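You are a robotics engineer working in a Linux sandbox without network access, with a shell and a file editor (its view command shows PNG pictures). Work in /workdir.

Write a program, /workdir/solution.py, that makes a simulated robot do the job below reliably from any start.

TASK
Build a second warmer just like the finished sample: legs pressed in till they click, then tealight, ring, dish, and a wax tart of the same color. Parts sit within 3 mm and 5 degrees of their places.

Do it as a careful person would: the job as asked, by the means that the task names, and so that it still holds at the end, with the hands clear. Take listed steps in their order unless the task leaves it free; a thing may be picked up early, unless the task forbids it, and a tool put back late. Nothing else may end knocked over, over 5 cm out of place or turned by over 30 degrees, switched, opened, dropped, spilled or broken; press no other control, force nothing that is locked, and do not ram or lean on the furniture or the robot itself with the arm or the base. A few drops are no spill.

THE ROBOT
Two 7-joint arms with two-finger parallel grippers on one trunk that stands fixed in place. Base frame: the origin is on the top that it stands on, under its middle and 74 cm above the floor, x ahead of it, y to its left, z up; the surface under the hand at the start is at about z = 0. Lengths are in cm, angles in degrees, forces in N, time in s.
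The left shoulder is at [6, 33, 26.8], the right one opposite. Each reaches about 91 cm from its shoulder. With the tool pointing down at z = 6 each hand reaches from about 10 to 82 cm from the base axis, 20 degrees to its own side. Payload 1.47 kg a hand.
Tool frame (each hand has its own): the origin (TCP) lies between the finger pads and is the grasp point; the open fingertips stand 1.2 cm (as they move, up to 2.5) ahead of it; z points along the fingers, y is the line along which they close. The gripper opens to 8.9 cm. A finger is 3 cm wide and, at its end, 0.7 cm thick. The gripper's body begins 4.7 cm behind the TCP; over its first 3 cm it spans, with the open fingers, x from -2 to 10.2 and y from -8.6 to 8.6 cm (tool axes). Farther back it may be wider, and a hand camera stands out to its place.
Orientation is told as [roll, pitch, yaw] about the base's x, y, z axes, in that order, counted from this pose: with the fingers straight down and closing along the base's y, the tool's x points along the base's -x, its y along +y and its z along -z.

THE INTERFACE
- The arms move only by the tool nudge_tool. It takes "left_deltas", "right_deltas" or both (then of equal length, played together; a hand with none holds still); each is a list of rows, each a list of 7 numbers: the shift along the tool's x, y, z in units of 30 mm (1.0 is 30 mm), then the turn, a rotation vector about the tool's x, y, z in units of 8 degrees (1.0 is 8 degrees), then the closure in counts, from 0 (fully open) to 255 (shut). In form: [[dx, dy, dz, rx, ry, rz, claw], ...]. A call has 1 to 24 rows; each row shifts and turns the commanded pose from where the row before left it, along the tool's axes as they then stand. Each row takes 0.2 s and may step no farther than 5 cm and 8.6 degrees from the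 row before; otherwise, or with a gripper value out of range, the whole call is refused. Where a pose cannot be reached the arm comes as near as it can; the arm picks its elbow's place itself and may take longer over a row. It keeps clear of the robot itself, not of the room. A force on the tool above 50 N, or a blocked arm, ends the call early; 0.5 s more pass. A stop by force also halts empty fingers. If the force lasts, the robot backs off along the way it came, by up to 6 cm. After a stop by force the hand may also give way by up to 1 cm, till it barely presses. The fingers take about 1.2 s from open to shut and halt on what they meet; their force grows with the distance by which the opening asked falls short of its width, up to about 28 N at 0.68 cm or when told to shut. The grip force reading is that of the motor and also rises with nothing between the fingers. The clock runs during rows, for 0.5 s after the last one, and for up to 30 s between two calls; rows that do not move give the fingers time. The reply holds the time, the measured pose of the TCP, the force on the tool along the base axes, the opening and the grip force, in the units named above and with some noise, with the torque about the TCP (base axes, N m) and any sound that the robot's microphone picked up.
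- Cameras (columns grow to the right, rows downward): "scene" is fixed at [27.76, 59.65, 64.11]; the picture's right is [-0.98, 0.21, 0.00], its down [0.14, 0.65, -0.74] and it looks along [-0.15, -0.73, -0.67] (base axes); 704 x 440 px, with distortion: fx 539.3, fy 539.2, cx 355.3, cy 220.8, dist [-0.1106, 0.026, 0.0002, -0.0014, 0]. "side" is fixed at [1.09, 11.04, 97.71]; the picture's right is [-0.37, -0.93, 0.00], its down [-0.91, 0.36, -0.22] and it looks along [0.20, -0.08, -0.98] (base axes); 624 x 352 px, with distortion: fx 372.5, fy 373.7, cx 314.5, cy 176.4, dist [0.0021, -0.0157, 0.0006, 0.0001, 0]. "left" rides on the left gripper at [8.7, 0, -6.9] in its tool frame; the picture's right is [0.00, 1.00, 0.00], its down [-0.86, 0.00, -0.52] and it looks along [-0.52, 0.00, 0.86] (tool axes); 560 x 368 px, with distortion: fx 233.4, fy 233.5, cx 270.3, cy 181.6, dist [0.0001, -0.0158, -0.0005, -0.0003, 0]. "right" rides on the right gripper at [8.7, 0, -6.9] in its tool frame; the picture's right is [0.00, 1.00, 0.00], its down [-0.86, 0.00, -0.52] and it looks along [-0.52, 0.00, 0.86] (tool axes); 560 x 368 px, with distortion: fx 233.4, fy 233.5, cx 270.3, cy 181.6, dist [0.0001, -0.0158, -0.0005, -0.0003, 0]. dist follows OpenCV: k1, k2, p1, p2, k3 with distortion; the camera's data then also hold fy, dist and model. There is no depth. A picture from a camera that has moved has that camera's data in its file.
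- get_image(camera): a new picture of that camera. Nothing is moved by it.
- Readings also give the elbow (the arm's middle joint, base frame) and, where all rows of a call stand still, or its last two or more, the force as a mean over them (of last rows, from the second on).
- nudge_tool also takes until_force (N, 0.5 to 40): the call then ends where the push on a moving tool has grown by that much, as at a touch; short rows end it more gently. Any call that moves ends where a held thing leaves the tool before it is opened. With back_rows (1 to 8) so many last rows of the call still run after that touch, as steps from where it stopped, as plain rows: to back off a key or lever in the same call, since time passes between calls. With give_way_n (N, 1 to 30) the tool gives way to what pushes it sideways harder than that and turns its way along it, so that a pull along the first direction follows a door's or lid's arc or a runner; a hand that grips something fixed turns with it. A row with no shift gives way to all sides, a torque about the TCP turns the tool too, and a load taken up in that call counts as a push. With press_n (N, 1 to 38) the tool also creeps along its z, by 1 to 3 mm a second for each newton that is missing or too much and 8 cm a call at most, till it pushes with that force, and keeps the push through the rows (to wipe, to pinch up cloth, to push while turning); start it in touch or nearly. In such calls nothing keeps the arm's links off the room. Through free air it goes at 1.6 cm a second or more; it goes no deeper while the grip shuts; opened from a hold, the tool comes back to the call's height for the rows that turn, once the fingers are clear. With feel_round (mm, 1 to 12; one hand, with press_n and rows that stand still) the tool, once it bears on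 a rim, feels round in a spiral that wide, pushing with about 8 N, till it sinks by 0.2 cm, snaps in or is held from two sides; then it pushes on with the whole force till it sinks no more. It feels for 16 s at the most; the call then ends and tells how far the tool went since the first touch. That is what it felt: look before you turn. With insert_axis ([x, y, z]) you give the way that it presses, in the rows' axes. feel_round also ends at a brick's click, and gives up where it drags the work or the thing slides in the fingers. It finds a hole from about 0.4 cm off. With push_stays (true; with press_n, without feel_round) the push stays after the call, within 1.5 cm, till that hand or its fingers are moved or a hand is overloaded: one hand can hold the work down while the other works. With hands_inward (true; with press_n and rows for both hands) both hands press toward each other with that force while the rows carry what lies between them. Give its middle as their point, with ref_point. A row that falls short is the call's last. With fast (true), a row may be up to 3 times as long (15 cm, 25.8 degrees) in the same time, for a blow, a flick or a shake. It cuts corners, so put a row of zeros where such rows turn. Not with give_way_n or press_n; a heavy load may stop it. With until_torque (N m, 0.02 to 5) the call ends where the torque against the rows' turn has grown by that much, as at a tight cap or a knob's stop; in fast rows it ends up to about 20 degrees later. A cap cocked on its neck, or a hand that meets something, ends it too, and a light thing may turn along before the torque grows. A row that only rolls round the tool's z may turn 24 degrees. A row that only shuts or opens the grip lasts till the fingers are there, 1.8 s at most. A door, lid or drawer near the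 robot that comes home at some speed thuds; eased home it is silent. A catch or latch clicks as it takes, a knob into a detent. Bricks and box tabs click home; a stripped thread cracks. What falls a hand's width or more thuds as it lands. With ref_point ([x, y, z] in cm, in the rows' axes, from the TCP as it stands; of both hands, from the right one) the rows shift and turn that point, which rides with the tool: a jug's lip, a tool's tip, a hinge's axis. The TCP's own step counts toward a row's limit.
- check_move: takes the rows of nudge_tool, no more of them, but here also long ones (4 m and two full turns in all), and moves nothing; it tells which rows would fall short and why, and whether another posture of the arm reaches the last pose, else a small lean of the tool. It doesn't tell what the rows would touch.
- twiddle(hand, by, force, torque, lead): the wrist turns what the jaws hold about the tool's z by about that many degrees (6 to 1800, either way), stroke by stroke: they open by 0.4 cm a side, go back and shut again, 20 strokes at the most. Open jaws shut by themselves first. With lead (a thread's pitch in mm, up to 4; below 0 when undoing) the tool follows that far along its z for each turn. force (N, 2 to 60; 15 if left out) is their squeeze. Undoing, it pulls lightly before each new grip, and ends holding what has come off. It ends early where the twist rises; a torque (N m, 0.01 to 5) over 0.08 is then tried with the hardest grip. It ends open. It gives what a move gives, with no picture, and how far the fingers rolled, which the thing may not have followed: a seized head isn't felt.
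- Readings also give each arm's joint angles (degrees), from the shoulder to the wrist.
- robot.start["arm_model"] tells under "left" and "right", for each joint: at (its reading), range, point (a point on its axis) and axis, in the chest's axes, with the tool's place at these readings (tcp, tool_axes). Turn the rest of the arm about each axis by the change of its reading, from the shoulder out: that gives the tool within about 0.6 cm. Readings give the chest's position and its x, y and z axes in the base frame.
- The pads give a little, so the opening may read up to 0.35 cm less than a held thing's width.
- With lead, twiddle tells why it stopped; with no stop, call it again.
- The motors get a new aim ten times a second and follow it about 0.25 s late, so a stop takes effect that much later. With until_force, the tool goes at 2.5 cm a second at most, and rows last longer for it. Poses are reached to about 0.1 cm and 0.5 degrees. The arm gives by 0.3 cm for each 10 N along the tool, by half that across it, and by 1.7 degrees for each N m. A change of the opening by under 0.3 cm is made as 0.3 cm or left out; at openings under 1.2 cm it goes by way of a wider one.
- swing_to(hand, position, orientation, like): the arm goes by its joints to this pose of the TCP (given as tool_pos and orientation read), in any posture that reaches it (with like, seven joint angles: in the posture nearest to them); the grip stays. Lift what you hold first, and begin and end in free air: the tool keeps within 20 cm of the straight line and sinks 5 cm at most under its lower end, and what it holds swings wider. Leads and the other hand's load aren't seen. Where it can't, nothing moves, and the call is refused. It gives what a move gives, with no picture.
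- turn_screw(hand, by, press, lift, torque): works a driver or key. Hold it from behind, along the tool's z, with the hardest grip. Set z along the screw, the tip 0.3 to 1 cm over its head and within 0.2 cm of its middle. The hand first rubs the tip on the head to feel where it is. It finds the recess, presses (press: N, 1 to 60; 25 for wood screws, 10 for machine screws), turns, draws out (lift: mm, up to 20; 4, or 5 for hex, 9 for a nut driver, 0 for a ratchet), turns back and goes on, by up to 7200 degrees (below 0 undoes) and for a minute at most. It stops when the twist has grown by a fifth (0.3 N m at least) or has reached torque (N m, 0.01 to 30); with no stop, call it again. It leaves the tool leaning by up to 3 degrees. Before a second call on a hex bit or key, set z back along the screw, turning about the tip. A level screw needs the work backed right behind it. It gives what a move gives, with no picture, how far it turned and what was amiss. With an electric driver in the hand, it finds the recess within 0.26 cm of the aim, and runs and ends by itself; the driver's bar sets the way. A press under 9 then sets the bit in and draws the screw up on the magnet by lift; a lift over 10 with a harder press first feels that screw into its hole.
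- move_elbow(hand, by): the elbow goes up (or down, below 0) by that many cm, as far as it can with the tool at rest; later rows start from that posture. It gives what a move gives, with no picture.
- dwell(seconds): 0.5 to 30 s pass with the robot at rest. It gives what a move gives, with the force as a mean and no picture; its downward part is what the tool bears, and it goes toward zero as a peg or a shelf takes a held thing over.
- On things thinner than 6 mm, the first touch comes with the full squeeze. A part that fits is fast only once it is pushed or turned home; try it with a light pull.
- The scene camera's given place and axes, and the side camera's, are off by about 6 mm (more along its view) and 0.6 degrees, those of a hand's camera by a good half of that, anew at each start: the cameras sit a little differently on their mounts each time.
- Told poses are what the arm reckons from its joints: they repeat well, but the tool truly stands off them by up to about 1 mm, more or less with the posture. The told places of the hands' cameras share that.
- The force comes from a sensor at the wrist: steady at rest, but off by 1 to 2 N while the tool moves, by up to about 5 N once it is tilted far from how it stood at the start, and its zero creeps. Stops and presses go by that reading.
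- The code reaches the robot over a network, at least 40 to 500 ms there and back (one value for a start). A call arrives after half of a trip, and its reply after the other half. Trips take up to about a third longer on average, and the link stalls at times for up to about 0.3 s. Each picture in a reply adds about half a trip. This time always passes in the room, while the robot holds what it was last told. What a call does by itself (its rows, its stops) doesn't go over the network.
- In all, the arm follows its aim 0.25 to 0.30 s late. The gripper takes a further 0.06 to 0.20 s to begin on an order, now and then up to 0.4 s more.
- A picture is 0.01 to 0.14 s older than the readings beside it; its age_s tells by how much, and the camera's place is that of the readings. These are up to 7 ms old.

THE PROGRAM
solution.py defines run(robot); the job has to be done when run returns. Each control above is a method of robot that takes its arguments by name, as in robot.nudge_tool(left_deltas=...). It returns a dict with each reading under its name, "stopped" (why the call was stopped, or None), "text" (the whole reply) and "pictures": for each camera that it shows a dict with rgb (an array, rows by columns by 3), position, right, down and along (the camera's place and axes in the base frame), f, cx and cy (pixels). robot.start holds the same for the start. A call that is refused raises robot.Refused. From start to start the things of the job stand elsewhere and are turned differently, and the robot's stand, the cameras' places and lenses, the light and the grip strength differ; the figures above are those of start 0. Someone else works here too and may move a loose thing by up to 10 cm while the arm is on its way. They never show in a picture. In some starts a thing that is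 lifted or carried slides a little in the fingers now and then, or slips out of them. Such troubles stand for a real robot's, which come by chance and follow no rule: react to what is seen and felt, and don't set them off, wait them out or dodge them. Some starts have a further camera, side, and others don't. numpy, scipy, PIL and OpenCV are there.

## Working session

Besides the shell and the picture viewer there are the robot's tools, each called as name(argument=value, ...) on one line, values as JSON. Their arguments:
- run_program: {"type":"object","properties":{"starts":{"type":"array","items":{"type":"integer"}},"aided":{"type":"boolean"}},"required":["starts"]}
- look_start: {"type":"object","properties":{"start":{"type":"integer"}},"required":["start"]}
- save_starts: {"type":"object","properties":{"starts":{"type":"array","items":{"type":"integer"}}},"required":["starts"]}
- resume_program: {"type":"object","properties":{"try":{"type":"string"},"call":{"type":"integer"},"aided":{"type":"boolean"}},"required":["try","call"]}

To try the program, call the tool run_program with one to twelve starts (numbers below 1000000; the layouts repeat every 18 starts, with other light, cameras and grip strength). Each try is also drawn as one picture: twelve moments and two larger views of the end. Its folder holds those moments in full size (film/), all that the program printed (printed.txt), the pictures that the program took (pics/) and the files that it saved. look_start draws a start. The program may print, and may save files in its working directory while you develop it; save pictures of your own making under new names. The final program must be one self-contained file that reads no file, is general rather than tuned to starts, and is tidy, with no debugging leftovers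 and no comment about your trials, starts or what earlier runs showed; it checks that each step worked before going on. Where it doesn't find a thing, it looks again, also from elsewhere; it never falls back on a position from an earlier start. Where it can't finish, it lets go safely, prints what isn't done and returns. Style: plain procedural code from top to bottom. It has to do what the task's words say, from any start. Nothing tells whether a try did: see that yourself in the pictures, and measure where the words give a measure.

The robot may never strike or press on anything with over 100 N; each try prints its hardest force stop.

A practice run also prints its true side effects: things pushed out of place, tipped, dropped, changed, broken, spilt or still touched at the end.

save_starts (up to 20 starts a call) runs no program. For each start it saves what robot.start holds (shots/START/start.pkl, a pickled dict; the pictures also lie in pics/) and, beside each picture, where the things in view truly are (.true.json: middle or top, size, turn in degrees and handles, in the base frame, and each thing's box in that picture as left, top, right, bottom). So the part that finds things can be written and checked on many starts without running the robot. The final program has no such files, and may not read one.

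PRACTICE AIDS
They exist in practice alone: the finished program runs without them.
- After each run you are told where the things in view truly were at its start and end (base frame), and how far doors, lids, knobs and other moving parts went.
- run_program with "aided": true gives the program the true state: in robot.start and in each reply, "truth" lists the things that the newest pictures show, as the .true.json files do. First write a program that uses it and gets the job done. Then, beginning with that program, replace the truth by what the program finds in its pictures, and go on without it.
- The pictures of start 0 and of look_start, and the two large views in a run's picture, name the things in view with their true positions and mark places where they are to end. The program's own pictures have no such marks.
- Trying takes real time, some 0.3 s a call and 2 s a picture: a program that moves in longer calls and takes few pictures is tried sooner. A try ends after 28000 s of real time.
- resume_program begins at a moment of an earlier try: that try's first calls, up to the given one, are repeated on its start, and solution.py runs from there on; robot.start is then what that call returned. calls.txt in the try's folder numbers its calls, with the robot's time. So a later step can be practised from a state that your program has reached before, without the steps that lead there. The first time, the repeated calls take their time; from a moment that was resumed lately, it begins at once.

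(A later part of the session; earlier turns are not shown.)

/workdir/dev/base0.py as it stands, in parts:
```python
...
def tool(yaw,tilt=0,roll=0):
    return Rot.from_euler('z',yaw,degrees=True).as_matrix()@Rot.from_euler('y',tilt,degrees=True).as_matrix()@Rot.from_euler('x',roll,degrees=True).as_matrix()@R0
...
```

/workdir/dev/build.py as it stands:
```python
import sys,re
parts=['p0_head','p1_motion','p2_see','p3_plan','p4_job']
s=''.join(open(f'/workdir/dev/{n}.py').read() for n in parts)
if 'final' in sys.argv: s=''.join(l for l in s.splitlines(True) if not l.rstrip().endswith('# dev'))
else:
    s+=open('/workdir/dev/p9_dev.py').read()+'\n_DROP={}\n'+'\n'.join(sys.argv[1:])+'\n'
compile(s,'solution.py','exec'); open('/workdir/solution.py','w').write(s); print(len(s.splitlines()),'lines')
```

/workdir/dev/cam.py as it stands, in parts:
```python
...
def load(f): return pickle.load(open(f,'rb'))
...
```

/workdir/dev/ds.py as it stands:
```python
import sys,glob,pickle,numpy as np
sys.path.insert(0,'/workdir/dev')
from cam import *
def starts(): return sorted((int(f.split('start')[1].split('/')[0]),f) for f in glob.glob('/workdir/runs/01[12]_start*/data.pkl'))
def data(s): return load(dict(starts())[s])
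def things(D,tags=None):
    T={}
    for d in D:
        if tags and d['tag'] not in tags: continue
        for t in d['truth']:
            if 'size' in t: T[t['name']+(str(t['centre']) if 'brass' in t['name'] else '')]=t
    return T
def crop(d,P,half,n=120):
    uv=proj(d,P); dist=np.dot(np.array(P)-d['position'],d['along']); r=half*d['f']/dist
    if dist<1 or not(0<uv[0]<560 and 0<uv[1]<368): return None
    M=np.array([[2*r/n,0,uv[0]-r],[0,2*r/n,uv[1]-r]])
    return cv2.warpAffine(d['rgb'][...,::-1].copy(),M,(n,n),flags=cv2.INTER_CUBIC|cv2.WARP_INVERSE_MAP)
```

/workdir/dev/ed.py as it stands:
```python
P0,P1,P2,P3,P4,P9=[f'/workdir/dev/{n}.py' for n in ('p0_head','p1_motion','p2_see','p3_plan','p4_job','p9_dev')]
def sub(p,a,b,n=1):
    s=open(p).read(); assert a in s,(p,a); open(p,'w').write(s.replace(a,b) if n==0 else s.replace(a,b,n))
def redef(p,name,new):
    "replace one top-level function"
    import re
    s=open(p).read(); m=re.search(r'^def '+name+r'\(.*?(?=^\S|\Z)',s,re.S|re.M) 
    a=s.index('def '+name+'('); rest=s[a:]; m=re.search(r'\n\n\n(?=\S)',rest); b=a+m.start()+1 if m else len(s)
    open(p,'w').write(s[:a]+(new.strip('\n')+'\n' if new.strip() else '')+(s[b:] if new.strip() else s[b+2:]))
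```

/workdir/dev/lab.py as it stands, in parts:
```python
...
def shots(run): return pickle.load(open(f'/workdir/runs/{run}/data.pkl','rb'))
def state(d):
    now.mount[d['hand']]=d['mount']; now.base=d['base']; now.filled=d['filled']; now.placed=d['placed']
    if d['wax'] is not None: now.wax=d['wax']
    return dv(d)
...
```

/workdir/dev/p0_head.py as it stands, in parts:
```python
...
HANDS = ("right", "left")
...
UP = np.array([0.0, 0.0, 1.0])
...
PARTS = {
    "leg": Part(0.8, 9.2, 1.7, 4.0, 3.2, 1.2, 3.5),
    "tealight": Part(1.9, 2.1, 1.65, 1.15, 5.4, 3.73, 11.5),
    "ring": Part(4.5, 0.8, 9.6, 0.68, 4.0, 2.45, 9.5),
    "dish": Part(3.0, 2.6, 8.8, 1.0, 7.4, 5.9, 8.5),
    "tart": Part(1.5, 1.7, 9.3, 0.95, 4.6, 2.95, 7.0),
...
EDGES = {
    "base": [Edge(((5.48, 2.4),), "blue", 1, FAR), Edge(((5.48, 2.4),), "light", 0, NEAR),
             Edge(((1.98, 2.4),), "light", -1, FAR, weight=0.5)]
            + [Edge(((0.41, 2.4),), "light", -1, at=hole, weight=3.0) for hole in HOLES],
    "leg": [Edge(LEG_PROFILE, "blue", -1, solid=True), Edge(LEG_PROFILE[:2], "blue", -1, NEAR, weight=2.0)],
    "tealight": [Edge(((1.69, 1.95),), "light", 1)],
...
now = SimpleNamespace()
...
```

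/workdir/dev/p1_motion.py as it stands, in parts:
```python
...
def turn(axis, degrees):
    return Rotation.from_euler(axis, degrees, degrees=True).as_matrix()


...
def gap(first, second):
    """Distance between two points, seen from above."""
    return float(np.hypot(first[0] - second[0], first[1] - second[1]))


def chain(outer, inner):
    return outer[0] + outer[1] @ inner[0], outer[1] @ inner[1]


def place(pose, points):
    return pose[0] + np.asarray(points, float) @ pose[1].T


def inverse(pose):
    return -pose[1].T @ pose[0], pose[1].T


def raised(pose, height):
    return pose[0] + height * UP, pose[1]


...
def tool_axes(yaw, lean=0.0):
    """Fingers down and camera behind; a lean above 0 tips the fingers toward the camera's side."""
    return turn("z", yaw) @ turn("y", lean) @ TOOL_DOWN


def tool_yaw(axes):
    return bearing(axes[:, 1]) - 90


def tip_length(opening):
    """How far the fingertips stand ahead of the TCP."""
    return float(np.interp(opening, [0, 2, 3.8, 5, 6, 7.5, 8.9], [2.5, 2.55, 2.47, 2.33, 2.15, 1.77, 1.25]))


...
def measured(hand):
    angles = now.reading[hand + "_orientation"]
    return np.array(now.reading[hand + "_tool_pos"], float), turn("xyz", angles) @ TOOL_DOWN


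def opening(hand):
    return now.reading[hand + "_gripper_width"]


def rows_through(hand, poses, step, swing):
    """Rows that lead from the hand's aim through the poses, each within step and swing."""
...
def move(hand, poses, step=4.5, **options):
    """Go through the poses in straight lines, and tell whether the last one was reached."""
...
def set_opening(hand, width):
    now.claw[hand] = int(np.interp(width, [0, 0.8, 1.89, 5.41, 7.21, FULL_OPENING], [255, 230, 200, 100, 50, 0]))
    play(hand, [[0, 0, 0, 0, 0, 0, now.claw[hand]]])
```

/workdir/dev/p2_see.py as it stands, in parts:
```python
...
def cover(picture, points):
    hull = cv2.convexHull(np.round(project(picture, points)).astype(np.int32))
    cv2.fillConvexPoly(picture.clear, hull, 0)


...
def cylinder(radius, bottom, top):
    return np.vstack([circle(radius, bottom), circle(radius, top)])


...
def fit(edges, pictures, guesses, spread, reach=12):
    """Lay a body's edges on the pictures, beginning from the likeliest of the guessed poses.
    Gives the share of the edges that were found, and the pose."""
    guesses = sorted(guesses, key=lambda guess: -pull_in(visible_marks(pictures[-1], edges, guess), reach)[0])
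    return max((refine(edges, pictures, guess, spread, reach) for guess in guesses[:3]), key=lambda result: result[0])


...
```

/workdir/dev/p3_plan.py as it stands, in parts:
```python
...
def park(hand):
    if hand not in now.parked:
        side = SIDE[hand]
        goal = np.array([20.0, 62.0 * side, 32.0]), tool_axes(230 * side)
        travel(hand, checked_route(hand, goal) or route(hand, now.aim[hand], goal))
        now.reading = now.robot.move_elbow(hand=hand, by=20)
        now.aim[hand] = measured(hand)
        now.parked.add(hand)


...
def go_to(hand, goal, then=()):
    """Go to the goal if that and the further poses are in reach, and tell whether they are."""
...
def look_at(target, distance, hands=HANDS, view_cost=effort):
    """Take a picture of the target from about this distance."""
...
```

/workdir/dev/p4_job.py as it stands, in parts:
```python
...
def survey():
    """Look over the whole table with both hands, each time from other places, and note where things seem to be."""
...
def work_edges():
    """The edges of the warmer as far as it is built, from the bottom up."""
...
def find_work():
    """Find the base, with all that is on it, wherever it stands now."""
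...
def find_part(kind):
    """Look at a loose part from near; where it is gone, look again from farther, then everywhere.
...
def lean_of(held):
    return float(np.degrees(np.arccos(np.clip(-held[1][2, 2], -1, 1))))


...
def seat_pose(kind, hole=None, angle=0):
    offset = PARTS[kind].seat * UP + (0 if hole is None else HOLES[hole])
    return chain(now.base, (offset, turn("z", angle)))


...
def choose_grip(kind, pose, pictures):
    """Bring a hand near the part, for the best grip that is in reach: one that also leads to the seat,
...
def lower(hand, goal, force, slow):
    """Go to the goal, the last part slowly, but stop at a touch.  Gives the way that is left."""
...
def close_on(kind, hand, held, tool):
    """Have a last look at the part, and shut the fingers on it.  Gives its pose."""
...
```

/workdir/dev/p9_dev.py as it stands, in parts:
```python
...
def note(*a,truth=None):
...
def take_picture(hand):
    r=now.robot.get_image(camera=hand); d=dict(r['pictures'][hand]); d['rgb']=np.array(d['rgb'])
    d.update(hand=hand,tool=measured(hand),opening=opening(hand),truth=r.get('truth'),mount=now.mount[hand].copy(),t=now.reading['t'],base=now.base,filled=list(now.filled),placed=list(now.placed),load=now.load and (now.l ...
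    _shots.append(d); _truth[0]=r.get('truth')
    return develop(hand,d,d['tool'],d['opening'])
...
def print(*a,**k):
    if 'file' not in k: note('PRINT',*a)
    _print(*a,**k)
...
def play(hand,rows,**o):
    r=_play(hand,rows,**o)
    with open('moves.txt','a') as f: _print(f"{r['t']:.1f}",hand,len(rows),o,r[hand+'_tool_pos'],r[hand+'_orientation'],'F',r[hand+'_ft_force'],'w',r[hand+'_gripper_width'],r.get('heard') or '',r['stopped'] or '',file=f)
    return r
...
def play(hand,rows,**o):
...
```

```bash
cd /workdir && cat > dev/final_err.py <<'EOF'
import pickle,sys,glob,numpy as np
for f in sorted(sum([glob.glob(f'/workdir/runs/{a}*/data.pkl') for a in sys.argv[1:]],[])):
    D=pickle.load(open(f,'rb'))
    T=D[-1]['truth']
    if not T: continue
    b=[t for t in T if t['name']=='warmer base']
    if not b: continue
    b=b[0]; out=[]
    for t in T:
        d=np.array(t['centre'])-b['centre']
        if np.hypot(*d[:2])<5 and t is not b:
            if 'leg' in t['name']: continue
            out.append(f"{t['name'].split()[-1]} {d[0]:.2f},{d[1]:.2f} r{np.hypot(*d[:2]):.2f} z{t['centre'][2]:.2f} t{t['tilt']}")
    print(f.split('/')[-2],' | '.join(out))
EOF
python3 dev/final_err.py 018 019 02; python3 -c "
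import pickle
D=pickle.load(open('/workdir/runs/023_start8/data.pkl','rb'))
for t in D[-1]['truth']: print(t)
"
```

```text
018_start0 tealight 0.00,-0.10 r0.10 z2.70 t0 | ring 0.00,0.00 r0.00 z10.00 t0 | dish 0.10,0.00 r0.10 z10.10 t0 | tart 0.00,0.10 r0.10 z10.20 t0
018_start3 tealight 0.00,0.00 r0.00 z2.70 t0 | ring 0.00,0.10 r0.10 z10.00 t0
018_start4 tealight 0.00,0.10 r0.10 z2.70 t0 | ring 0.00,0.10 r0.10 z10.00 t0 | dish 0.00,0.10 r0.10 z10.10 t0 | tart -0.10,-0.10 r0.14 z10.20 t0
018_start5 tealight -0.10,0.00 r0.10 z2.70 t0 | ring 0.00,-0.10 r0.10 z10.00 t0 | dish 0.00,-0.20 r0.20 z10.10 t0 | tart 0.00,-0.30 r0.30 z10.20 t0
018_start6 tealight 0.00,0.00 r0.00 z2.70 t0 | ring 0.10,0.00 r0.10 z10.00 t0 | dish 0.10,0.10 r0.14 z10.10 t0 | tart 0.00,0.00 r0.00 z10.20 t0
018_start7 tealight 0.10,0.00 r0.10 z2.70 t0 | ring 0.00,0.00 r0.00 z10.00 t0 | dish -0.10,-0.10 r0.14 z10.10 t0 | tart 0.00,0.00 r0.00 z10.20 t0
019_start10 tealight 0.00,0.00 r0.00 z2.70 t0 | ring -0.10,0.00 r0.10 z10.00 t0 | dish -0.20,0.00 r0.20 z10.10 t0 | tart 0.00,0.10 r0.10 z10.20 t0
019_start11 tealight 0.10,-0.10 r0.14 z2.70 t0 | ring 0.00,0.00 r0.00 z10.00 t0
019_start12 tealight 0.00,0.00 r0.00 z2.70 t0
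019_start3 
019_start8 
019_start9 
021_start12 
021_start13 tealight 0.00,0.00 r0.00 z2.70 t0 | ring 0.00,0.00 r0.00 z10.00 t0 | dish -0.10,-0.10 r0.14 z10.10 t0 | tart 0.00,-0.10 r0.10 z10.20 t0
021_start14 
021_start15 
022_start12 tealight 0.00,0.00 r0.00 z2.70 t0 | ring 0.00,0.00 r0.00 z10.00 t0 | dish 0.10,0.00 r0.10 z10.10 t0 | tart -0.10,0.10 r0.14 z10.20 t0
022_start14 tealight 0.00,-0.10 r0.10 z2.70 t0 | ring 0.00,-0.10 r0.10 z10.00 t0 | dish 0.00,-0.10 r0.10 z10.10 t0 | tart 0.10,-0.10 r0.14 z10.20 t0
022_start15 tealight 0.10,0.00 r0.10 z2.70 t0 | ring 0.10,0.00 r0.10 z10.00 t0 | dish 0.10,-0.10 r0.14 z10.10 t0 | tart 0.20,0.00 r0.20 z10.20 t0
022_start16 tealight -0.10,0.00 r0.10 z2.70 t0 | ring 0.00,0.00 r0.00 z10.00 t0 | dish 0.00,0.10 r0.10 z10.10 t0 | tart 0.00,0.10 r0.10 z10.20 t0
023_start17 tealight 0.00,0.00 r0.00 z2.70 t0 | ring 0.10,0.10 r0.14 z10.00 t0 | dish 0.00,0.00 r0.00 z10.10 t0 | tart 0.00,0.00 r0.00 z10.20 t0
023_start3 tealight -0.10,0.00 r0.10 z2.70 t0 | ring 0.00,0.00 r0.00 z10.00 t0 | dish 0.00,0.00 r0.00 z10.10 t0 | tart -0.10,-0.10 r0.14 z10.20 t0
023_start8 tealight -0.10,0.00 r0.10 z2.70 t0 | ring 0.00,0.10 r0.10 z10.00 t180 | dish 0.10,0.10 r0.14 z10.10 t0 | tart 0.30,0.10 r0.32 z10.20 t0
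023_start9 tealight 0.10,0.00 r0.10 z2.70 t0 | ring 0.10,0.00 r0.10 z10.00 t0 | dish 0.00,-0.10 r0.10 z10.10 t0 | tart 0.10,0.00 r0.10 z10.20 t0
{'name': 'warmer base', 'centre': [17.0, -1.0, 1.2], 'size': [11.0, 11.0, 2.4], 'yaw': -70.0, 'tilt': 0, 'foot_top_z': [0.0, 2.4]}
{'name': 'tall tealight', 'centre': [16.9, -1.0, 2.7], 'size': [3.8, 3.8, 2.1], 'yaw': -149.0, 'tilt': 0, 'foot_top_z': [1.6, 3.7]}
{'name': 'warmer ring', 'centre': [17.0, -0.9, 10.0], 'size': [9.0, 9.0, 0.8], 'yaw': -130.0, 'tilt': 180, 'foot_top_z': [9.6, 10.4]}
{'name': 'warmer dish', 'centre': [17.1, -0.9, 10.1], 'size': [6.0, 6.0, 2.6], 'yaw': -59.0, 'tilt': 0, 'foot_top_z': [8.8, 11.4]}
{'name': 'pink wax tart', 'centre': [17.3, -0.9, 10.2], 'size': [3.0, 3.0, 1.7], 'yaw': 117.0, 'tilt': 0, 'foot_top_z': [9.3, 11.0]}
{'name': 'brass leg', 'centre': [14.2, 1.3, 6.3], 'size': [1.6, 1.6, 9.2], 'yaw': 157.0, 'tilt': 0, 'foot_top_z': [1.7, 10.9]}
{'name': 'brass leg', 'centre': [16.3, -4.5, 6.3], 'size': [1.6, 1.6, 9.2], 'yaw': -130.0, 'tilt': 0, 'foot_top_z': [1.7, 10.9]}
{'name': 'brass leg', 'centre': [20.3, 0.3, 6.3], 'size': [1.6, 1.6, 9.2], 'yaw': -142.0, 'tilt': 0, 'foot_top_z': [1.7, 10.9]}
{'name': 'ring rest', 'centre': [26.5, -22.0, 0.5], 'size': [7.6, 10.0, 1.0], 'yaw': -90.0, 'tilt': 0, 'foot_top_z': [0.0, 1.0]}
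{'name': 'sample warmer', 'centre': [45.0, -7.0, 7.7], 'size': [12.0, 12.0, 15.4], 'yaw': -90.0, 'tilt': 0, 'foot_top_z': [0.0, 15.4]}
{'name': 'leg block', 'centre': [43.4, 10.9, 1.0], 'size': [15.0, 5.0, 2.0], 'yaw': -102.0, 'tilt': 0, 'foot_top_z': [0.0, 2.0]}
{'name': 'green wax tart', 'centre': [34.0, -32.0, 0.9], 'size': [3.0, 3.0, 1.7], 'yaw': -90.0, 'tilt': 0, 'foot_top_z': [0.0, 1.7]}
```

```bash
cd /workdir && cat > dev/e_tart.py <<'EOF'
from lab import *
import glob
for f in sorted(sum([glob.glob(f'/workdir/runs/{a}*/data.pkl') for a in sys.argv[1:]],[])):
    run=f.split('/')[-2]; D=shots(run)
    held=[i for i,d in enumerate(D) if d['load'] and d['load'][0]=='tart']
    if not held or held[-1]==len(D)-1: continue
    i=held[-1]; ax=D[i]['tool'][1]
    for j in range(i+1,len(D)):
        p=state(D[j]); now.placed=['tealight','ring','dish']
        q,w=fit(work_edges()[:-2],[p],[now.base],(0.5,0.5,0.1,0,0,3)); now.base=w
        qd,d=fit(EDGES['dish'],[p],[seat_pose('dish')],(0.3,0.3,0,0,0,0))
        qt,t=fit(EDGES['tart'],[p],[seat_pose('tart')],(0.3,0.3,0,0,0,0))
        T={t_['name']:np.array(t_['centre']) for t_ in D[j]['truth'] or []}
        tr=lambda n:(T[n]-T['warmer base'])[:2] if n in T and 'warmer base' in T else None
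        tn=[n for n in T if 'tart' in n and gap(T[n],w[0])<2]
        print(run,f'{q:.2f} {qd:.2f} {qt:.2f} dish',(d[0]-w[0])[:2],tr('warmer dish'),'tart',(t[0]-w[0])[:2],tr(tn[0]) if tn else None,'in tool',((t[0]-w[0])@ax)[:2],'vs dish',((t[0]-d[0])@ax)[:2],'lean',round(lean_of((0,p.tool[1]))))
EOF
cd dev && python3 e_tart.py 018 019 02
```

```text
018_start0 0.68 0.95 0.86 dish [ 0.08 -0.  ] [0.1 0. ] tart [ 0.03 -0.03] [0.  0.1] in tool [-0.05 -0.03] vs dish [-0.01 -0.06] lean 0
018_start4 0.79 0.97 0.80 dish [0.  0.1] [0.  0.1] tart [-0.09 -0.14] [-0.1 -0.1] in tool [-0.06  0.23] vs dish [-0.07  0.25] lean 0
018_start4 0.82 0.97 0.77 dish [-0.01  0.1 ] [0.  0.1] tart [-0.08 -0.1 ] [-0.1 -0.1] in tool [-0.05  0.19] vs dish [-0.05  0.21] lean 0
018_start5 0.72 0.96 0.83 dish [ 0.09 -0.09] [ 0.  -0.2] tart [ 0.06 -0.19] [ 0.  -0.3] in tool [0.07 0.21] vs dish [-0.04  0.09] lean 0
018_start6 0.58 0.95 0.67 dish [0.01 0.07] [0.1 0.1] tart [-0.03 -0.03] [0. 0.] in tool [-0.04  0.02] vs dish [-0.1   0.03] lean 0
018_start7 0.58 0.97 0.77 dish [-0.07 -0.07] [-0.1 -0.1] tart [-0.1  -0.05] [0. 0.] in tool [-0.12  0.07] vs dish [-0.03 -0.02] lean 0
019_start10 0.54 0.96 0.68 dish [-0.14  0.08] [-0.2  0. ] tart [-0.    0.11] [0.  0.1] in tool [-0.1  -0.05] vs dish [ 0.03 -0.14] lean 0
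021_start13 0.62 0.93 0.76 dish [-0.08 -0.16] [-0.1 -0.1] tart [-0.03 -0.13] [ 0.  -0.1] in tool [ 0.   -0.12] vs dish [-0.04  0.04] lean 0
022_start12 0.50 0.93 0.86 dish [0.08 0.07] [0.1 0. ] tart [-0.13  0.08] [-0.1  0.1] in tool [-0.03 -0.12] vs dish [-0.1  -0.18] lean 0
022_start14 0.72 0.97 0.77 dish [ 0.01 -0.11] [ 0.  -0.1] tart [ 0.09 -0.09] [ 0.1 -0.1] in tool [0.   0.11] vs dish [0.05 0.06] lean 0
022_start15 0.60 0.96 0.68 dish [ 0.03 -0.06] [ 0.1 -0.1] tart [ 0.08 -0.06] [0.2 0. ] in tool [-0.02  0.15] vs dish [0.03 0.04] lean 0
022_start16 0.62 0.91 0.76 dish [0.01 0.12] [0.  0.1] tart [0.04 0.05] [0.  0.1] in tool [ 0.03 -0.02] vs dish [-0.04  0.06] lean 0
023_start17 0.77 0.97 0.80 dish [-0.06 -0.06] [0. 0.] tart [-0.08 -0.04] [0. 0.] in tool [-0.05  0.07] vs dish [-0.02 -0.01] lean 0
023_start3 0.65 0.97 0.65 dish [0.02 0.01] [0. 0.] tart [-0.16 -0.08] [-0.1 -0.1] in tool [0.   0.17] vs dish [-0.01  0.2 ] lean 0
023_start8 0.84 0.97 0.86 dish [ 0.15 -0.01] [0.1 0.1] tart [ 0.35 -0.  ] [0.3 0.1] in tool [-0.17 -0.36] vs dish [-0.1  -0.17] lean 0
023_start9 0.63 0.92 0.82 dish [-0.02 -0.06] [ 0.  -0.1] tart [ 0.02 -0.08] [0.1 0. ] in tool [-0.03  0.08] vs dish [0.   0.05] lean 0
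```

```bash
cd /workdir && cat > dev/e_tart2.py <<'EOF'
from lab import *
import glob
for f in sorted(sum([glob.glob(f'/workdir/runs/{a}*/data.pkl') for a in sys.argv[1:]],[])):
    run=f.split('/')[-2]; D=shots(run); out=[]
    for kind in ('tealight','dish','tart'):
        held=[i for i,d in enumerate(D) if d['load'] and d['load'][0]==kind]
        if not held: continue
        d=D[held[-1]]; p=state(d); ex=chain(p.tool,d['load'][1])
        q,pose=fit(EDGES[kind],[p],[raised(ex,-s) for s in (0,0.4,0.8)],(0.5,0.5,0.1,0,0,0),6)
        loc=place(inverse(p.tool),pose[0])
        cover(p,place(pose,cylinder(PARTS[kind].radius+0.2,0,PARTS[kind].height)))
        q2,w=fit(work_edges(),[p],[(now.base[0]*[1,1,0],now.base[1])],(0.5,0.5,0.1,0,0,3))
        T=[t for t in d['truth'] or [] if t['name']=='warmer base']
        e=((w[0]-np.array(T[0]['centre'])*[1,1,0])@p.tool[1])[:2] if T else None
        out.append(f"{kind[:4]} {p.hand[0]} {q:.1f} y {loc[1]:+.2f} work {e}")
    print(run,' | '.join(out))
EOF
cd dev && python3 e_tart2.py 018 019_start10 021_start13 022 023; grep -h calibrate ../runs/023_start8/log.txt ../runs/018_start[45]/log.txt
```

```text
018_start0 teal r 0.8 y +0.06 work [-0.03  0.09] | dish r 0.7 y +0.03 work [-0.01  0.11] | tart r 0.7 y +0.03 work [-0.03  0.09]
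018_start3 teal l 0.9 y +0.04 work [-0.23  0.06]
018_start4 teal r 0.8 y -0.06 work [ 0.01 -0.02] | dish r 0.7 y +0.05 work [-0.07  0.05] | tart r 0.7 y +0.03 work [-0.05 -0.04]
018_start5 teal r 0.8 y +0.06 work [-0.04  0.04] | dish r 0.8 y +0.03 work [-0.08 -0.02] | tart r 0.7 y +0.10 work [-0.04  0.13]
018_start6 teal r 0.7 y -0.03 work [ 0.08 -0.02] | dish r 0.8 y -0.03 work [ 0.12 -0.01] | tart r 0.7 y -0.04 work [0.1  0.08]
018_start7 teal r 0.9 y +0.05 work [-0.07  0.04] | dish r 0.7 y +0.01 work [ 0.04 -0.01] | tart r 0.7 y +0.01 work [0.05 0.06]
019_start10 teal l 0.8 y -0.15 work [ 0.02 -0.12] | dish l 0.7 y -0.17 work [ 0.04 -0.17] | tart l 0.7 y -0.05 work [-0.15  0.03]
021_start13 teal r 0.8 y -0.10 work [-0.01 -0.13] | dish l 0.5 y -0.19 work [ 0.05 -0.17] | tart l 0.7 y -0.17 work [ 0.11 -0.22]
022_start12 teal r 0.8 y -0.03 work [-0.08 -0.01] | dish r 0.7 y +0.01 work [-0.14 -0.02] | tart r 0.7 y -0.06 work [-0.06  0.12]
022_start14 teal r 0.8 y -0.07 work [-0.06 -0.07] | dish r 0.7 y -0.10 work [-0.1  -0.07] | tart r 0.7 y -0.08 work [-0.09 -0.06]
022_start15 teal r 0.8 y +0.01 work [-0.07  0.08] | dish r 0.7 y -0.01 work [-0.08  0.11] | tart r 0.7 y +0.03 work [0.02 0.15]
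022_start16 teal r 0.8 y -0.03 work [-0.1  -0.05] | dish r 0.7 y -0.03 work [-0.08 -0.06] | tart r 0.7 y -0.07 work [-0.   -0.11]
023_start17 teal r 0.9 y -0.00 work [-0.1  -0.03] | dish r 0.8 y +0.00 work [-0.02 -0.  ] | tart r 0.6 y +0.11 work [-0.03  0.04]
023_start3 teal r 0.9 y +0.05 work [ 0.05 -0.04] | dish l 0.5 y +0.06 work [-0.1  -0.02] | tart l 0.7 y -0.05 work [-0.07 -0.07]
023_start8 teal r 0.8 y +0.06 work [ 0.08 -0.01] | dish l 0.7 y -0.10 work [ 0.17 -0.16] | tart l 0.8 y +0.02 work [-0.31 -0.03]
023_start9 teal r 0.9 y -0.03 work [-0.06  0.04] | dish r 0.8 y +0.00 work [0.   0.06] | tart r 0.8 y -0.02 work [-0.04  0.03]
87 #12 calibrate left 0.96 [0.02 -0.13 -0.12 -0.00 0.01 -0.00] [16.55 -3.47 0.00]  | err [0.05 0.23 0.00] tilt 0 yaw 50
117 #16 calibrate right 0.96 [0.39 -0.24 0.08 -0.01 -0.00 -0.00] [16.52 -3.61 0.00]  | err [0.02 0.09 0.00] tilt 0 yaw 50
93 #12 calibrate left 0.92 [-0.11 0.10 -0.52 0.00 0.00 -0.00] [45.16 -37.81 0.00]  | err [-0.04 -0.11 0.00] tilt 0 yaw 85
126 #16 calibrate right 0.95 [0.22 -0.21 -0.05 0.00 -0.00 0.00] [45.20 -37.69 0.00]  | err [0.00 0.01 0.00] tilt 0 yaw 85
101 #12 calibrate left 0.94 [-0.36 0.12 -0.05 -0.00 0.01 -0.01] [34.41 -32.52 0.00]  | err [0.11 0.18 0.00] tilt 0 yaw 37
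130 #16 calibrate right 0.92 [0.08 -0.03 -0.38 -0.01 0.01 -0.00] [34.34 -32.74 0.00]  | err [0.04 -0.04 0.00] tilt 0 yaw 37
```

```bash
cd /workdir && sed -i "s/((t\[0\]-w\[0\])@ax)\[:2\]/((t[0]-w[0])*[1,1,0]@ax)[:2],'dish',((d[0]-w[0])*[1,1,0]@ax)[:2]/; s/((t\[0\]-d\[0\])@ax)/((t[0]-d[0])*[1,1,0]@ax)/" dev/e_tart.py && cd dev && python3 e_tart.py 018 019 02 | sed 's/ dish \[.*in tool/ in tool/'; grep -n -B3 -A14 "^81[0-6]" ../runs/023_start8/moves.txt | cut -c1-170 | head -24
```

```text
018_start0 0.68 0.95 0.86 in tool [-0.03  0.02] dish [-0.02  0.08] vs dish [-0.01 -0.06] lean 0
018_start4 0.79 0.97 0.80 in tool [-0.07  0.15] dish [-0.01 -0.1 ] vs dish [-0.07  0.25] lean 0
018_start4 0.82 0.97 0.77 in tool [-0.07  0.11] dish [-0.01 -0.1 ] vs dish [-0.05  0.2 ] lean 0
018_start5 0.72 0.96 0.83 in tool [0.04 0.19] dish [0.08 0.1 ] vs dish [-0.05  0.09] lean 0
018_start6 0.58 0.95 0.67 in tool [-0.04 -0.01] dish [ 0.06 -0.04] vs dish [-0.1   0.03] lean 0
018_start7 0.58 0.97 0.77 in tool [-0.1   0.05] dish [-0.07  0.07] vs dish [-0.03 -0.02] lean 0
019_start10 0.54 0.96 0.68 in tool [-0.1  -0.04] dish [-0.13  0.1 ] vs dish [ 0.03 -0.14] lean 0
021_start13 0.62 0.93 0.76 in tool [ 0.   -0.14] dish [ 0.04 -0.18] vs dish [-0.04  0.04] lean 0
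022_start12 0.50 0.93 0.86 in tool [ 0.   -0.15] dish [0.1  0.03] vs dish [-0.1  -0.18] lean 0
022_start14 0.72 0.97 0.77 in tool [-0.05  0.11] dish [-0.09  0.05] vs dish [0.05 0.06] lean 0
022_start15 0.60 0.96 0.68 in tool [0.03 0.1 ] dish [-0.01  0.06] vs dish [0.04 0.03] lean 0
022_start16 0.62 0.91 0.76 in tool [0.07 0.01] dish [ 0.1  -0.05] vs dish [-0.04  0.06] lean 0
023_start17 0.77 0.97 0.80 in tool [-0.09  0.04] dish [-0.06  0.05] vs dish [-0.02 -0.01] lean 0
023_start3 0.65 0.97 0.65 in tool [-0.02  0.18] dish [ 0.   -0.02] vs dish [-0.02  0.2 ] lean 0
023_start8 0.84 0.97 0.86 in tool [-0.15 -0.31] dish [-0.06 -0.14] vs dish [-0.1  -0.17] lean 0
023_start9 0.63 0.92 0.82 in tool [-0.06  0.05] dish [-0.06  0.  ] vs dish [0.   0.05] lean 0
1033-807.5 left 13 {} [17.07, -0.77, 19.53] [-0.2, -0.1, 64.3] F [-0.3, -0.7, 0.7] w 2.95  
1034-808.3 left 1 {} [17.14, -0.74, 19.56] [-0.3, -0.1, 63.8] F [-0.4, -0.5, 0.6] w 2.95  
1035-809.5 left 1 {} [17.13, -0.77, 19.42] [-0.3, 0.0, 64.7] F [-0.1, -0.6, 0.9] w 2.95  
1036:810.5 left 2 {} [17.03, -0.81, 15.88] [-0.3, -0.1, 64.6] F [-0.6, -1.0, 0.6] w 2.95  
1037:811.5 left 2 {'until_force': 4} [17.15, -0.8, 15.17] [-0.2, -0.1, 64.6] F [-0.6, -0.6, 0.8] w 2.95  
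1038:816.2 left 23 {'until_force': 3} [17.08, -0.8, 13.46] [-0.2, -0.1, 64.7] F [-0.9, -0.6, 1.1] w 2.95  stopped in row 20 (left hand): the force on the tool changed by 
1039-817.2 left 2 {} [17.13, -0.81, 13.81] [-0.3, 0.0, 64.7] F [-0.7, -0.7, 0.4] w 2.95  
1040-818.4 left 1 {} [17.11, -0.81, 13.84] [-0.1, 0.0, 64.6] F [-0.6, -0.6, 0.0] w 3.64  
1041-819.6 left 3 {} [17.14, -0.78, 15.3] [-0.1, 0.1, 64.6] F [-0.3, -1.0, 0.8] w 3.64  
1042-820.7 left 2 {} [17.19, -0.78, 22.81] [-0.2, 0.1, 64.6] F [-0.3, -0.7, 0.4] w 3.64  
1043-820.7 check left route [17.9 -3.3 23. ] -255.0 [23, 23, 23] every row is in reach
1044-823.1 left 7 {} [17.83, -3.37, 22.94] [0.1, -0.2, 105.0] F [-0.4, -0.9, 0.6] w 3.64  
1045-823.9 left 1 {} [17.83, -3.35, 22.94] [0.1, -0.2, 104.9] F [-0.4, -0.6, 0.7] w 3.64  
1046-823.9 check left route [20. 62. 32.] -130.0 [23, 25, 27, 28, 30, 32, 32] every row is in reach
1047-830.1 left 21 {} [20.11, 61.96, 31.92] [-0.2, -0.2, -130.0] F [-0.5, -0.4, 0.5] w 3.64  
1048-831.7 left 1 {} [20.01, 62.05, 32.0] [-0.1, -0.2, -130.0] F [-0.3, -0.6, 0.7] w 3.64  
```

```bash
cd /workdir && cat > dev/x_drop.py <<'EOF'
def tidy_up(): pass
def install_leg(n): pass
def install(kind):
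    if kind!='tart': return
    pose,pics=find_part('tart'); hand,held,tool,_=choose_grip('tart',pose,pics)
    pose=close_on('tart',hand,held,tool); axes=tool[1]; pos=pose[0]
    for rep in range(7):
      for depth,drop,wider in ((.95,1.35,.7),(.5,.9,.7),(.5,.55,.35),(.95,1.0,.35),(.5,.9,.35)):
        ax=turn('z',rep*7-20)@axes
        set_opening(hand,4.6)
        g=(pos*[1,1,0]+(1.7-depth+tip_length(2.95))*UP,ax)
        move(hand,[g]); set_opening(hand,0); w=opening(hand)
        move(hand,[raised(g,drop)],0.4)
        p=take_picture(hand); q0,a=fit(EDGES['tart'],[p],[(pos*[1,1,0]+drop*UP,np.eye(3))],(.5,.5,0,0,0,0))
        set_opening(hand,opening(hand)+wider); now.robot.dwell(seconds=0.5); w2=opening(hand)
        p=take_picture(hand); q1,b=fit(EDGES['tart'],[p],[(pos*[1,1,0],np.eye(3))],(.5,.5,0,0,0,0))
        note('EXP',depth,drop,wider,w,w2,q0,q1,((b[0]-a[0])*[1,1,0]@ax)[:2]); pos=b[0]
EOF
python3 - <<'EOF'
import sys; sys.path.insert(0,'/workdir/dev')
from ed import *
sub(P3,"goal = np.array([20.0, 62.0 * side, 32.0]), tool_axes(230 * side)","goal = np.array([12.0, 80.0 * side, 33.0]), tool_axes(255 * side)")
EOF
python3 dev/build.py "$(cat dev/x_drop.py)"
```

```text
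1626 lines
```

run_program(starts=[8], aided=true)

```text
start 8: the program ran to its end; ended at 396 s after 379 calls; force stops 0; side effects: none; picture: runs/024_start8/film.png
truly, at the start (base frame, cm): warmer base middle [16.5, -3.7, 1.2], turned -40.0 degrees; tall tealight middle [13.8, 11.5, 1.1], turned -139.0 degrees; warmer ring middle [27.1, -21.0, 1.4], turned 50.0 degrees; warmer dish middle [10.5, -19.3, 1.3], turned 126.0 degrees; pink wax tart middle [31.4, 26.8, 0.9], turned -143.0 degrees; brass leg middle [44.5, 15.8, 5.9], turned -102.0 degrees; brass leg middle [43.4, 10.9, 5.9], turned -102.0 degrees; brass leg middle [42.4, 6.0, 5.9], turned -102.0 degrees; sample warmer middle [45.0, -7.0, 7.7], turned -90.0 degrees; leg block middle [43.4, 10.9, 1.0], turned -102.0 degrees; green wax tart middle [34.0, -32.0, 0.9], turned -90.0 degrees; ring rest middle [26.5, -22.0, 0.5], turned -90.0 degrees; leaflet middle [55.6, -45.0, 13.3], turned 90.0 degrees; carousel turntable middle [73.0, -17.0, 10.3], turned 90.0 degrees; teal party t-shirt middle [76.4, 28.0, 0.2], its own corners (two of the hem, then the upper outer ends) [[99.5, 44.7, 0.2], [99.5, 11.4, 0.2], [64.9, 2.8, 0.3], [64.9, 53.2, 0.3]], the middle of its top edge [56.1, 28.0, 0.2], 100% lying open
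truly, at the end (base frame, cm): warmer base middle [16.5, -3.7, 1.2], turned -40.0 degrees; tall tealight middle [13.8, 11.5, 1.1], turned -139.0 degrees; warmer ring middle [27.1, -21.0, 1.4], turned 50.0 degrees; warmer dish middle [10.5, -19.3, 1.3], turned 126.0 degrees; pink wax tart middle [31.9, 26.9, 0.9], turned -98.0 degrees; brass leg middle [44.5, 15.8, 5.9], turned -102.0 degrees; brass leg middle [43.4, 10.9, 5.9], turned -102.0 degrees; brass leg middle [42.4, 6.0, 5.9], turned -102.0 degrees; leg block middle [43.4, 10.9, 1.0], turned -102.0 degrees; sample warmer middle [45.0, -7.0, 7.7], turned -90.0 degrees
The warmer is built.
```

```bash
cd /workdir && grep EXP runs/024_start8/log.txt | cut -d' ' -f4- | sort -s -k1,3; grep -c . runs/024_start8/moves.txt; grep -A1 "\[12\. *-\?80" runs/024_start8/moves.txt | cut -c1-200 | head
```

```text
0.50 0.55 0.35 2.88 3.28 0.61 0.55 [0.01 0.01] 
0.50 0.55 0.35 2.88 3.28 0.67 0.62 [-0.03 0.03] 
0.50 0.55 0.35 2.92 3.28 0.76 0.54 [0.04 0.00] 
0.50 0.55 0.35 2.92 3.28 0.80 0.55 [0.05 0.07] 
0.50 0.55 0.35 2.92 3.28 0.74 0.64 [0.12 0.07] 
0.50 0.55 0.35 2.92 3.28 0.83 0.66 [-0.01 0.04] 
0.50 0.55 0.35 2.92 3.28 0.83 0.67 [-0.00 0.02] 
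0.50 0.90 0.35 2.88 3.28 0.77 0.59 [0.12 0.01] 
0.50 0.90 0.35 2.88 3.28 0.68 0.58 [0.02 0.00] 
0.50 0.90 0.35 2.88 3.28 0.79 0.67 [0.08 0.01] 
0.50 0.90 0.35 2.88 3.28 0.77 0.67 [0.04 0.15] 
0.50 0.90 0.35 2.88 3.28 0.75 0.57 [0.02 -0.13] 
0.50 0.90 0.35 2.88 3.28 0.78 0.60 [0.01 0.01] 
0.50 0.90 0.35 2.88 3.28 0.84 0.63 [0.04 -0.14] 
0.50 0.90 0.70 2.88 3.60 0.73 0.59 [0.03 -0.09] 
0.50 0.90 0.70 2.92 3.73 0.73 0.66 [-0.06 0.09] 
0.50 0.90 0.70 2.95 3.64 0.70 0.57 [-0.00 -0.05] 
0.50 0.90 0.70 2.95 3.64 0.79 0.58 [0.05 -0.22] 
0.50 0.90 0.70 2.95 3.73 0.70 0.58 [0.01 -0.04] 
0.50 0.90 0.70 2.95 3.73 0.71 0.70 [0.03 0.00] 
0.50 0.90 0.70 2.95 3.73 0.87 0.62 [0.06 0.00] 
0.95 1.00 0.35 2.88 3.28 0.80 0.50 [0.05 0.06] 
0.95 1.00 0.35 2.88 3.28 0.77 0.57 [0.00 0.04] 
0.95 1.00 0.35 2.88 3.28 0.75 0.60 [-0.03 -0.04] 
0.95 1.00 0.35 2.88 3.28 0.77 0.52 [-0.01 0.02] 
0.95 1.00 0.35 2.88 3.28 0.85 0.58 [0.06 0.04] 
0.95 1.00 0.35 2.88 3.28 0.80 0.61 [-0.03 -0.19] 
0.95 1.00 0.35 2.88 3.28 0.77 0.60 [0.03 0.04] 
0.95 1.35 0.70 2.92 3.73 0.70 0.62 [-0.02 -0.15] 
0.95 1.35 0.70 2.95 3.64 0.67 0.59 [0.06 -0.08] 
0.95 1.35 0.70 2.95 3.64 0.72 0.56 [-0.07 -0.30] 
0.95 1.35 0.70 2.95 3.64 0.70 0.57 [0.08 -0.32] 
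0.95 1.35 0.70 2.95 3.64 0.75 0.57 [-0.03 0.07] 
0.95 1.35 0.70 2.95 3.64 0.80 0.61 [0.21 -0.22] 
0.95 1.35 0.70 2.95 3.64 0.64 0.63 [-0.06 0.14] 
252
2.4 check left route [12. 80. 33.] -105.0 [36, 35, 35, 34, 34, 34, 33] every row is in reach
8.0 left 24 {} [22.07, 59.45, 34.11] [-0.2, 0.0, 167.7] F [0.0, -0.2, 0.2] w 8.87  
--
87.1 check left route [12. 80. 33.] -105.0 [16, 19, 23, 26, 30, 33, 33] every row is in reach
93.0 left 23 {} [12.09, 80.04, 33.0] [-0.2, -0.2, -105.3] F [0.2, 0.0, 0.7] w 8.87  
```

```bash
cd /workdir && for k in leg tealight ring dish tart; do echo "$k: $(grep -h " load $k" runs/0{17,18,19,2}*/log.txt | sed 's/.*load [a-z]* \([0-9.]*\) \[[^ ]* [^ ]* \([^]]*\)\].*/\2/' | sort -n | tr '\n' ' ' | cut -c1-330)"; done; grep -h "slipped" runs/0{15,16,17,18,19,2}*/log.txt | awk '{print $6}' | sort | uniq -c; grep -h "FORCED" runs/0{15,16,17,18,19,2}*/log.txt | awk '{print $5}' | sort | uniq -c
```

```text
leg: -2.11 -0.27 -0.17 -0.15 -0.15 -0.13 -0.13 -0.12 -0.12 -0.11 -0.11 -0.10 -0.10 -0.09 -0.09 -0.09 -0.09 -0.08 -0.08 -0.08 -0.08 -0.07 -0.07 -0.07 -0.07 -0.06 -0.06 -0.06 -0.06 -0.06 -0.05 -0.05 -0.05 -0.05 -0.05 -0.05 -0.04 -0.04 -0.04 -0.04 -0.03 -0.03 -0.02 -0.02 -0.02 -0.01 -0.01 -0.01 -0.00 -0.00 0.01 0.01 0.01 0.01 0.02 0.02 
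tealight: -0.61 -0.27 -0.23 -0.21 -0.14 -0.10 -0.10 -0.09 -0.06 -0.05 -0.04 -0.04 -0.03 0.00 0.01 0.01 0.01 0.01 0.02 0.04 0.04 0.04 0.05 0.05 0.06 0.11 0.13 
ring: -0.13 -0.13 -0.10 -0.09 -0.07 -0.04 -0.03 -0.03 -0.03 -0.02 -0.01 -0.01 -0.01 -0.01 -0.01 0.01 0.02 0.03 0.03 0.04 0.06 
dish: -0.54 -0.29 -0.18 -0.13 -0.12 -0.10 -0.05 -0.05 -0.04 -0.03 -0.03 -0.02 -0.02 -0.01 -0.00 -0.00 0.00 0.03 0.03 0.03 0.04 0.04 0.04 0.04 0.05 0.05 0.06 0.07 0.07 0.08 0.11 0.11 0.11 0.13 0.14 0.30 
tart: -0.25 -0.16 -0.14 -0.12 -0.08 -0.08 -0.06 -0.06 -0.05 -0.04 -0.02 -0.02 -0.01 -0.01 -0.00 0.01 0.02 0.02 0.05 0.08 0.16 
      4 dish
     24 leg
      4 ring
      3 tart
      3 tealight
      3 dish
     14 leg
      2 ring
      3 tart
      3 tealight
```

```bash
cd /workdir && tail -3 runs/023_start8/calls.txt | cut -c1-150; cat > dev/x_shove.py <<'EOF'
_R=pickle.load(open('/workdir/runs/023_start8/data.pkl','rb'))
def get_ready():
    for d in _R: now.mount[d['hand']]=d['mount']
    now.base=_R[-1]['base']; now.filled=[0,1,2]; now.placed=['tealight','ring','dish']; now.wax=_R[-1]['wax']; now.calibrated=set(HANDS)
    survey(); find_work()
def tidy_up(): pass
def install_leg(n): pass
def meas(hand):
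    p=look_at(seat_pose('tart')[0]+1.7*UP,16,[hand])
    now.placed.append('tart'); q,w=fit([e for e in work_edges()][:-2],[p],[now.base],(0.5,0.5,0.1,0,0,3)); now.placed.pop(); now.base=w
    qd,d=fit(EDGES['dish'],[p],[seat_pose('dish')],(0.3,0.3,0,0,0,0))
    qt,t=fit(EDGES['tart'],[p],[seat_pose('tart')],(0.3,0.3,0,0,0,0))
    note('EXP',q,qd,qt,'base',w[0][:2],'dish',(d[0]-w[0])[:2],'tart',(t[0]-w[0])[:2]); return t[0],(t[0]-w[0])*[1,1,0]
def install(kind):
    if kind!='tart': return
    hand='right'
    for force,goal in ((3,(0,0)),(3,(0,0)),(3,(0,.3)),(2,(0,0)),(1.5,(-.4,0)),(3,(0,0)),(5,(0,-.3)),(5,(0,0)),(3,(.6,0)),(3,(0,0))):
        t,off=meas(hand); way=np.r_[goal,0]-off
        tool=(t+(1.7+tip_length(0))*UP,tool_axes(tool_yaw(now.aim[hand][1])))
        set_opening(hand,0)
        go_to(hand,raised(tool,2.5))
        left=lower(hand,raised(tool,-0.5),2,1.2)
        a=measured(hand)[0]
        play(hand,[[0]*6+[255]]*3,press_n=force); f0=now.reading[hand+'_ft_force']; now.aim[hand]=measured(hand)
        play(hand,rows_through(hand,[(now.aim[hand][0]+way,now.aim[hand][1])],0.06,8),press_n=force)
        note('EXP push',force,way[:2],'left',left,'moved',measured(hand)[0]-a,f0,now.reading[hand+'_ft_force'])
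        now.aim[hand]=measured(hand); move(hand,[raised(now.aim[hand],3)],1.0); set_opening(hand,5)
    meas(hand)
EOF
python3 dev/build.py "$(cat dev/x_shove.py)"
```

```text
1136 830.1 s nudge_tool
1137 831.7 s nudge_tool
1138 832.7 s move_elbow
1637 lines
```

resume_program(try="023_start8", call=1138, aided=true)

```text
start 8: the program crashed; ended at 836 s after 2 calls; force stops 0; side effects: none; picture: runs/025_start8/film.png
truly, at the start (base frame, cm): warmer base middle [16.5, -3.7, 1.2], turned -40.0 degrees; tall tealight middle [13.8, 11.5, 1.1], turned -139.0 degrees; warmer ring middle [27.1, -21.0, 1.4], turned 50.0 degrees; warmer dish middle [10.5, -19.3, 1.3], turned 126.0 degrees; pink wax tart middle [31.4, 26.8, 0.9], turned -143.0 degrees; brass leg middle [44.5, 15.8, 5.9], turned -102.0 degrees; brass leg middle [43.4, 10.9, 5.9], turned -102.0 degrees; brass leg middle [42.4, 6.0, 5.9], turned -102.0 degrees; sample warmer middle [45.0, -7.0, 7.7], turned -90.0 degrees; leg block middle [43.4, 10.9, 1.0], turned -102.0 degrees; green wax tart middle [34.0, -32.0, 0.9], turned -90.0 degrees; ring rest middle [26.5, -22.0, 0.5], turned -90.0 degrees; leaflet middle [55.6, -45.0, 13.3], turned 90.0 degrees; carousel turntable middle [73.0, -17.0, 10.3], turned 90.0 degrees; teal party t-shirt middle [76.4, 28.0, 0.2], its own corners (two of the hem, then the upper outer ends) [[99.5, 44.7, 0.2], [99.5, 11.4, 0.2], [64.9, 2.8, 0.3], [64.9, 53.2, 0.3]], the middle of its top edge [56.1, 28.0, 0.2], 100% lying open
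truly, at the end (base frame, cm): warmer base middle [17.0, -1.0, 1.2], turned -70.0 degrees; tall tealight middle [16.9, -1.0, 2.7], turned -149.0 degrees; warmer ring middle [17.0, -0.9, 10.0], turned -130.0 degrees; warmer dish middle [17.1, -0.9, 10.1], turned -59.0 degrees; pink wax tart middle [17.3, -0.9, 10.2], turned 117.0 degrees; brass leg middle [14.2, 1.3, 6.3], turned 157.0 degrees; brass leg middle [16.3, -4.5, 6.3], turned -130.0 degrees; brass leg middle [20.3, 0.3, 6.3], turned -142.0 degrees
Traceback (most recent call last):
  File "solution.py", line 1570, in run
    try: _run(robot)
         ~~~~^^^^^^^
  File "solution.py", line 1538, in run
    while steps and persist(*steps[0][1:]):
                    ~~~~~~~^^^^^^^^^^^^^^^
  File "solution.py", line 1513, in persist
    step(*arguments)
    ~~~~^^^^^^^^^^^^
  File "solution.py", line 1614, in get_ready
    survey(); find_work()
    ~~~~~~^^
  File "solution.py", line 826, in survey
    if go_to(hand, (position, tool_axes((yaw + 12 * shift) * SIDE[hand], 25))):
       ~~~~~^^^^^^^^^^^^^^^^^^^^^^^^^^^^^^^^^^^^^^^^^^^^^^^^^^^^^^^^^^^^^^^^^^
  File "solution.py", line 762, in go_to
    make_room(hand)
    ~~~~~~~~~^^^^^^
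  File "solution.py", line 757, in make_room
    park("left" if hand == "right" else "right")
    ~~~~^^^^^^^^^^^^^^^^^^^^^^^^^^^^^^^^^^^^^^^^
  File "solution.py", line 750, in park
    travel(hand, checked_route(hand, goal) or route(hand, now.aim[hand], goal))
                 ~~~~~~~~~~~~~^^^^^^^^^^^^
  File "solution.py", line 720, in checked_route
    poses = plan(hand, now.aim[hand], goal)
  File "solution.py", line 687, in route
    balls = obstacles()[len(POLE):] if now.base else None
            ~~~~~~~~~^^
  File "solution.py", line 627, in obstacles
    things = [(leg, balls(leg * [1, 1, 0], [(0, height) for height in (4, 5.5, 7, 8.5, 9.8)], 0.8)) for leg in now.standing]
                                                                                                               ^^^^^^^^^^^^
AttributeError: 'types.SimpleNamespace' object has no attribute 'standing'. Did you mean: 'reading'?
```

```bash
cd /workdir && sed -i 's/^    survey(); find_work()/    now.standing=[]; now.sample=np.array([45.,-7,0]); now.bulk=np.full((300,600),50.); now.sightings={k:[] for k in LOOKS}; find_work()/' dev/x_shove.py && python3 dev/build.py "$(cat dev/x_shove.py)"
```

```text
1637 lines
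```

resume_program(try="023_start8", call=1138, aided=true)

```text
start 8: the program ran to its end; ended at 998 s after 138 calls; force stops 0; side effects: none; picture: runs/026_start8/film.png
truly, at the start (base frame, cm): warmer base middle [16.5, -3.7, 1.2], turned -40.0 degrees; tall tealight middle [13.8, 11.5, 1.1], turned -139.0 degrees; warmer ring middle [27.1, -21.0, 1.4], turned 50.0 degrees; warmer dish middle [10.5, -19.3, 1.3], turned 126.0 degrees; pink wax tart middle [31.4, 26.8, 0.9], turned -143.0 degrees; brass leg middle [44.5, 15.8, 5.9], turned -102.0 degrees; brass leg middle [43.4, 10.9, 5.9], turned -102.0 degrees; brass leg middle [42.4, 6.0, 5.9], turned -102.0 degrees; sample warmer middle [45.0, -7.0, 7.7], turned -90.0 degrees; leg block middle [43.4, 10.9, 1.0], turned -102.0 degrees; green wax tart middle [34.0, -32.0, 0.9], turned -90.0 degrees; ring rest middle [26.5, -22.0, 0.5], turned -90.0 degrees; leaflet middle [55.6, -45.0, 13.3], turned 90.0 degrees; carousel turntable middle [73.0, -17.0, 10.3], turned 90.0 degrees; teal party t-shirt middle [76.4, 28.0, 0.2], its own corners (two of the hem, then the upper outer ends) [[99.5, 44.7, 0.2], [99.5, 11.4, 0.2], [64.9, 2.8, 0.3], [64.9, 53.2, 0.3]], the middle of its top edge [56.1, 28.0, 0.2], 100% lying open
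truly, at the end (base frame, cm): warmer base middle [17.0, -1.0, 1.2], turned -70.0 degrees; tall tealight middle [16.9, -1.0, 2.7], turned -149.0 degrees; warmer ring middle [17.0, -0.9, 10.0], turned -130.0 degrees; warmer dish middle [17.1, -0.8, 10.1], turned -58.0 degrees; pink wax tart middle [16.9, -0.9, 10.2], turned 117.0 degrees; brass leg middle [14.2, 1.3, 6.3], turned 157.0 degrees; brass leg middle [16.3, -4.5, 6.3], turned -130.0 degrees; brass leg middle [20.3, 0.3, 6.3], turned -142.0 degrees; ring rest middle [26.5, -22.0, 0.5], turned -90.0 degrees; sample warmer middle [45.0, -7.0, 7.7], turned -90.0 degrees; leg block middle [43.4, 10.9, 1.0], turned -102.0 degrees; green wax tart middle [34.0, -32.0, 0.9], turned -90.0 degrees
The warmer is built.
```

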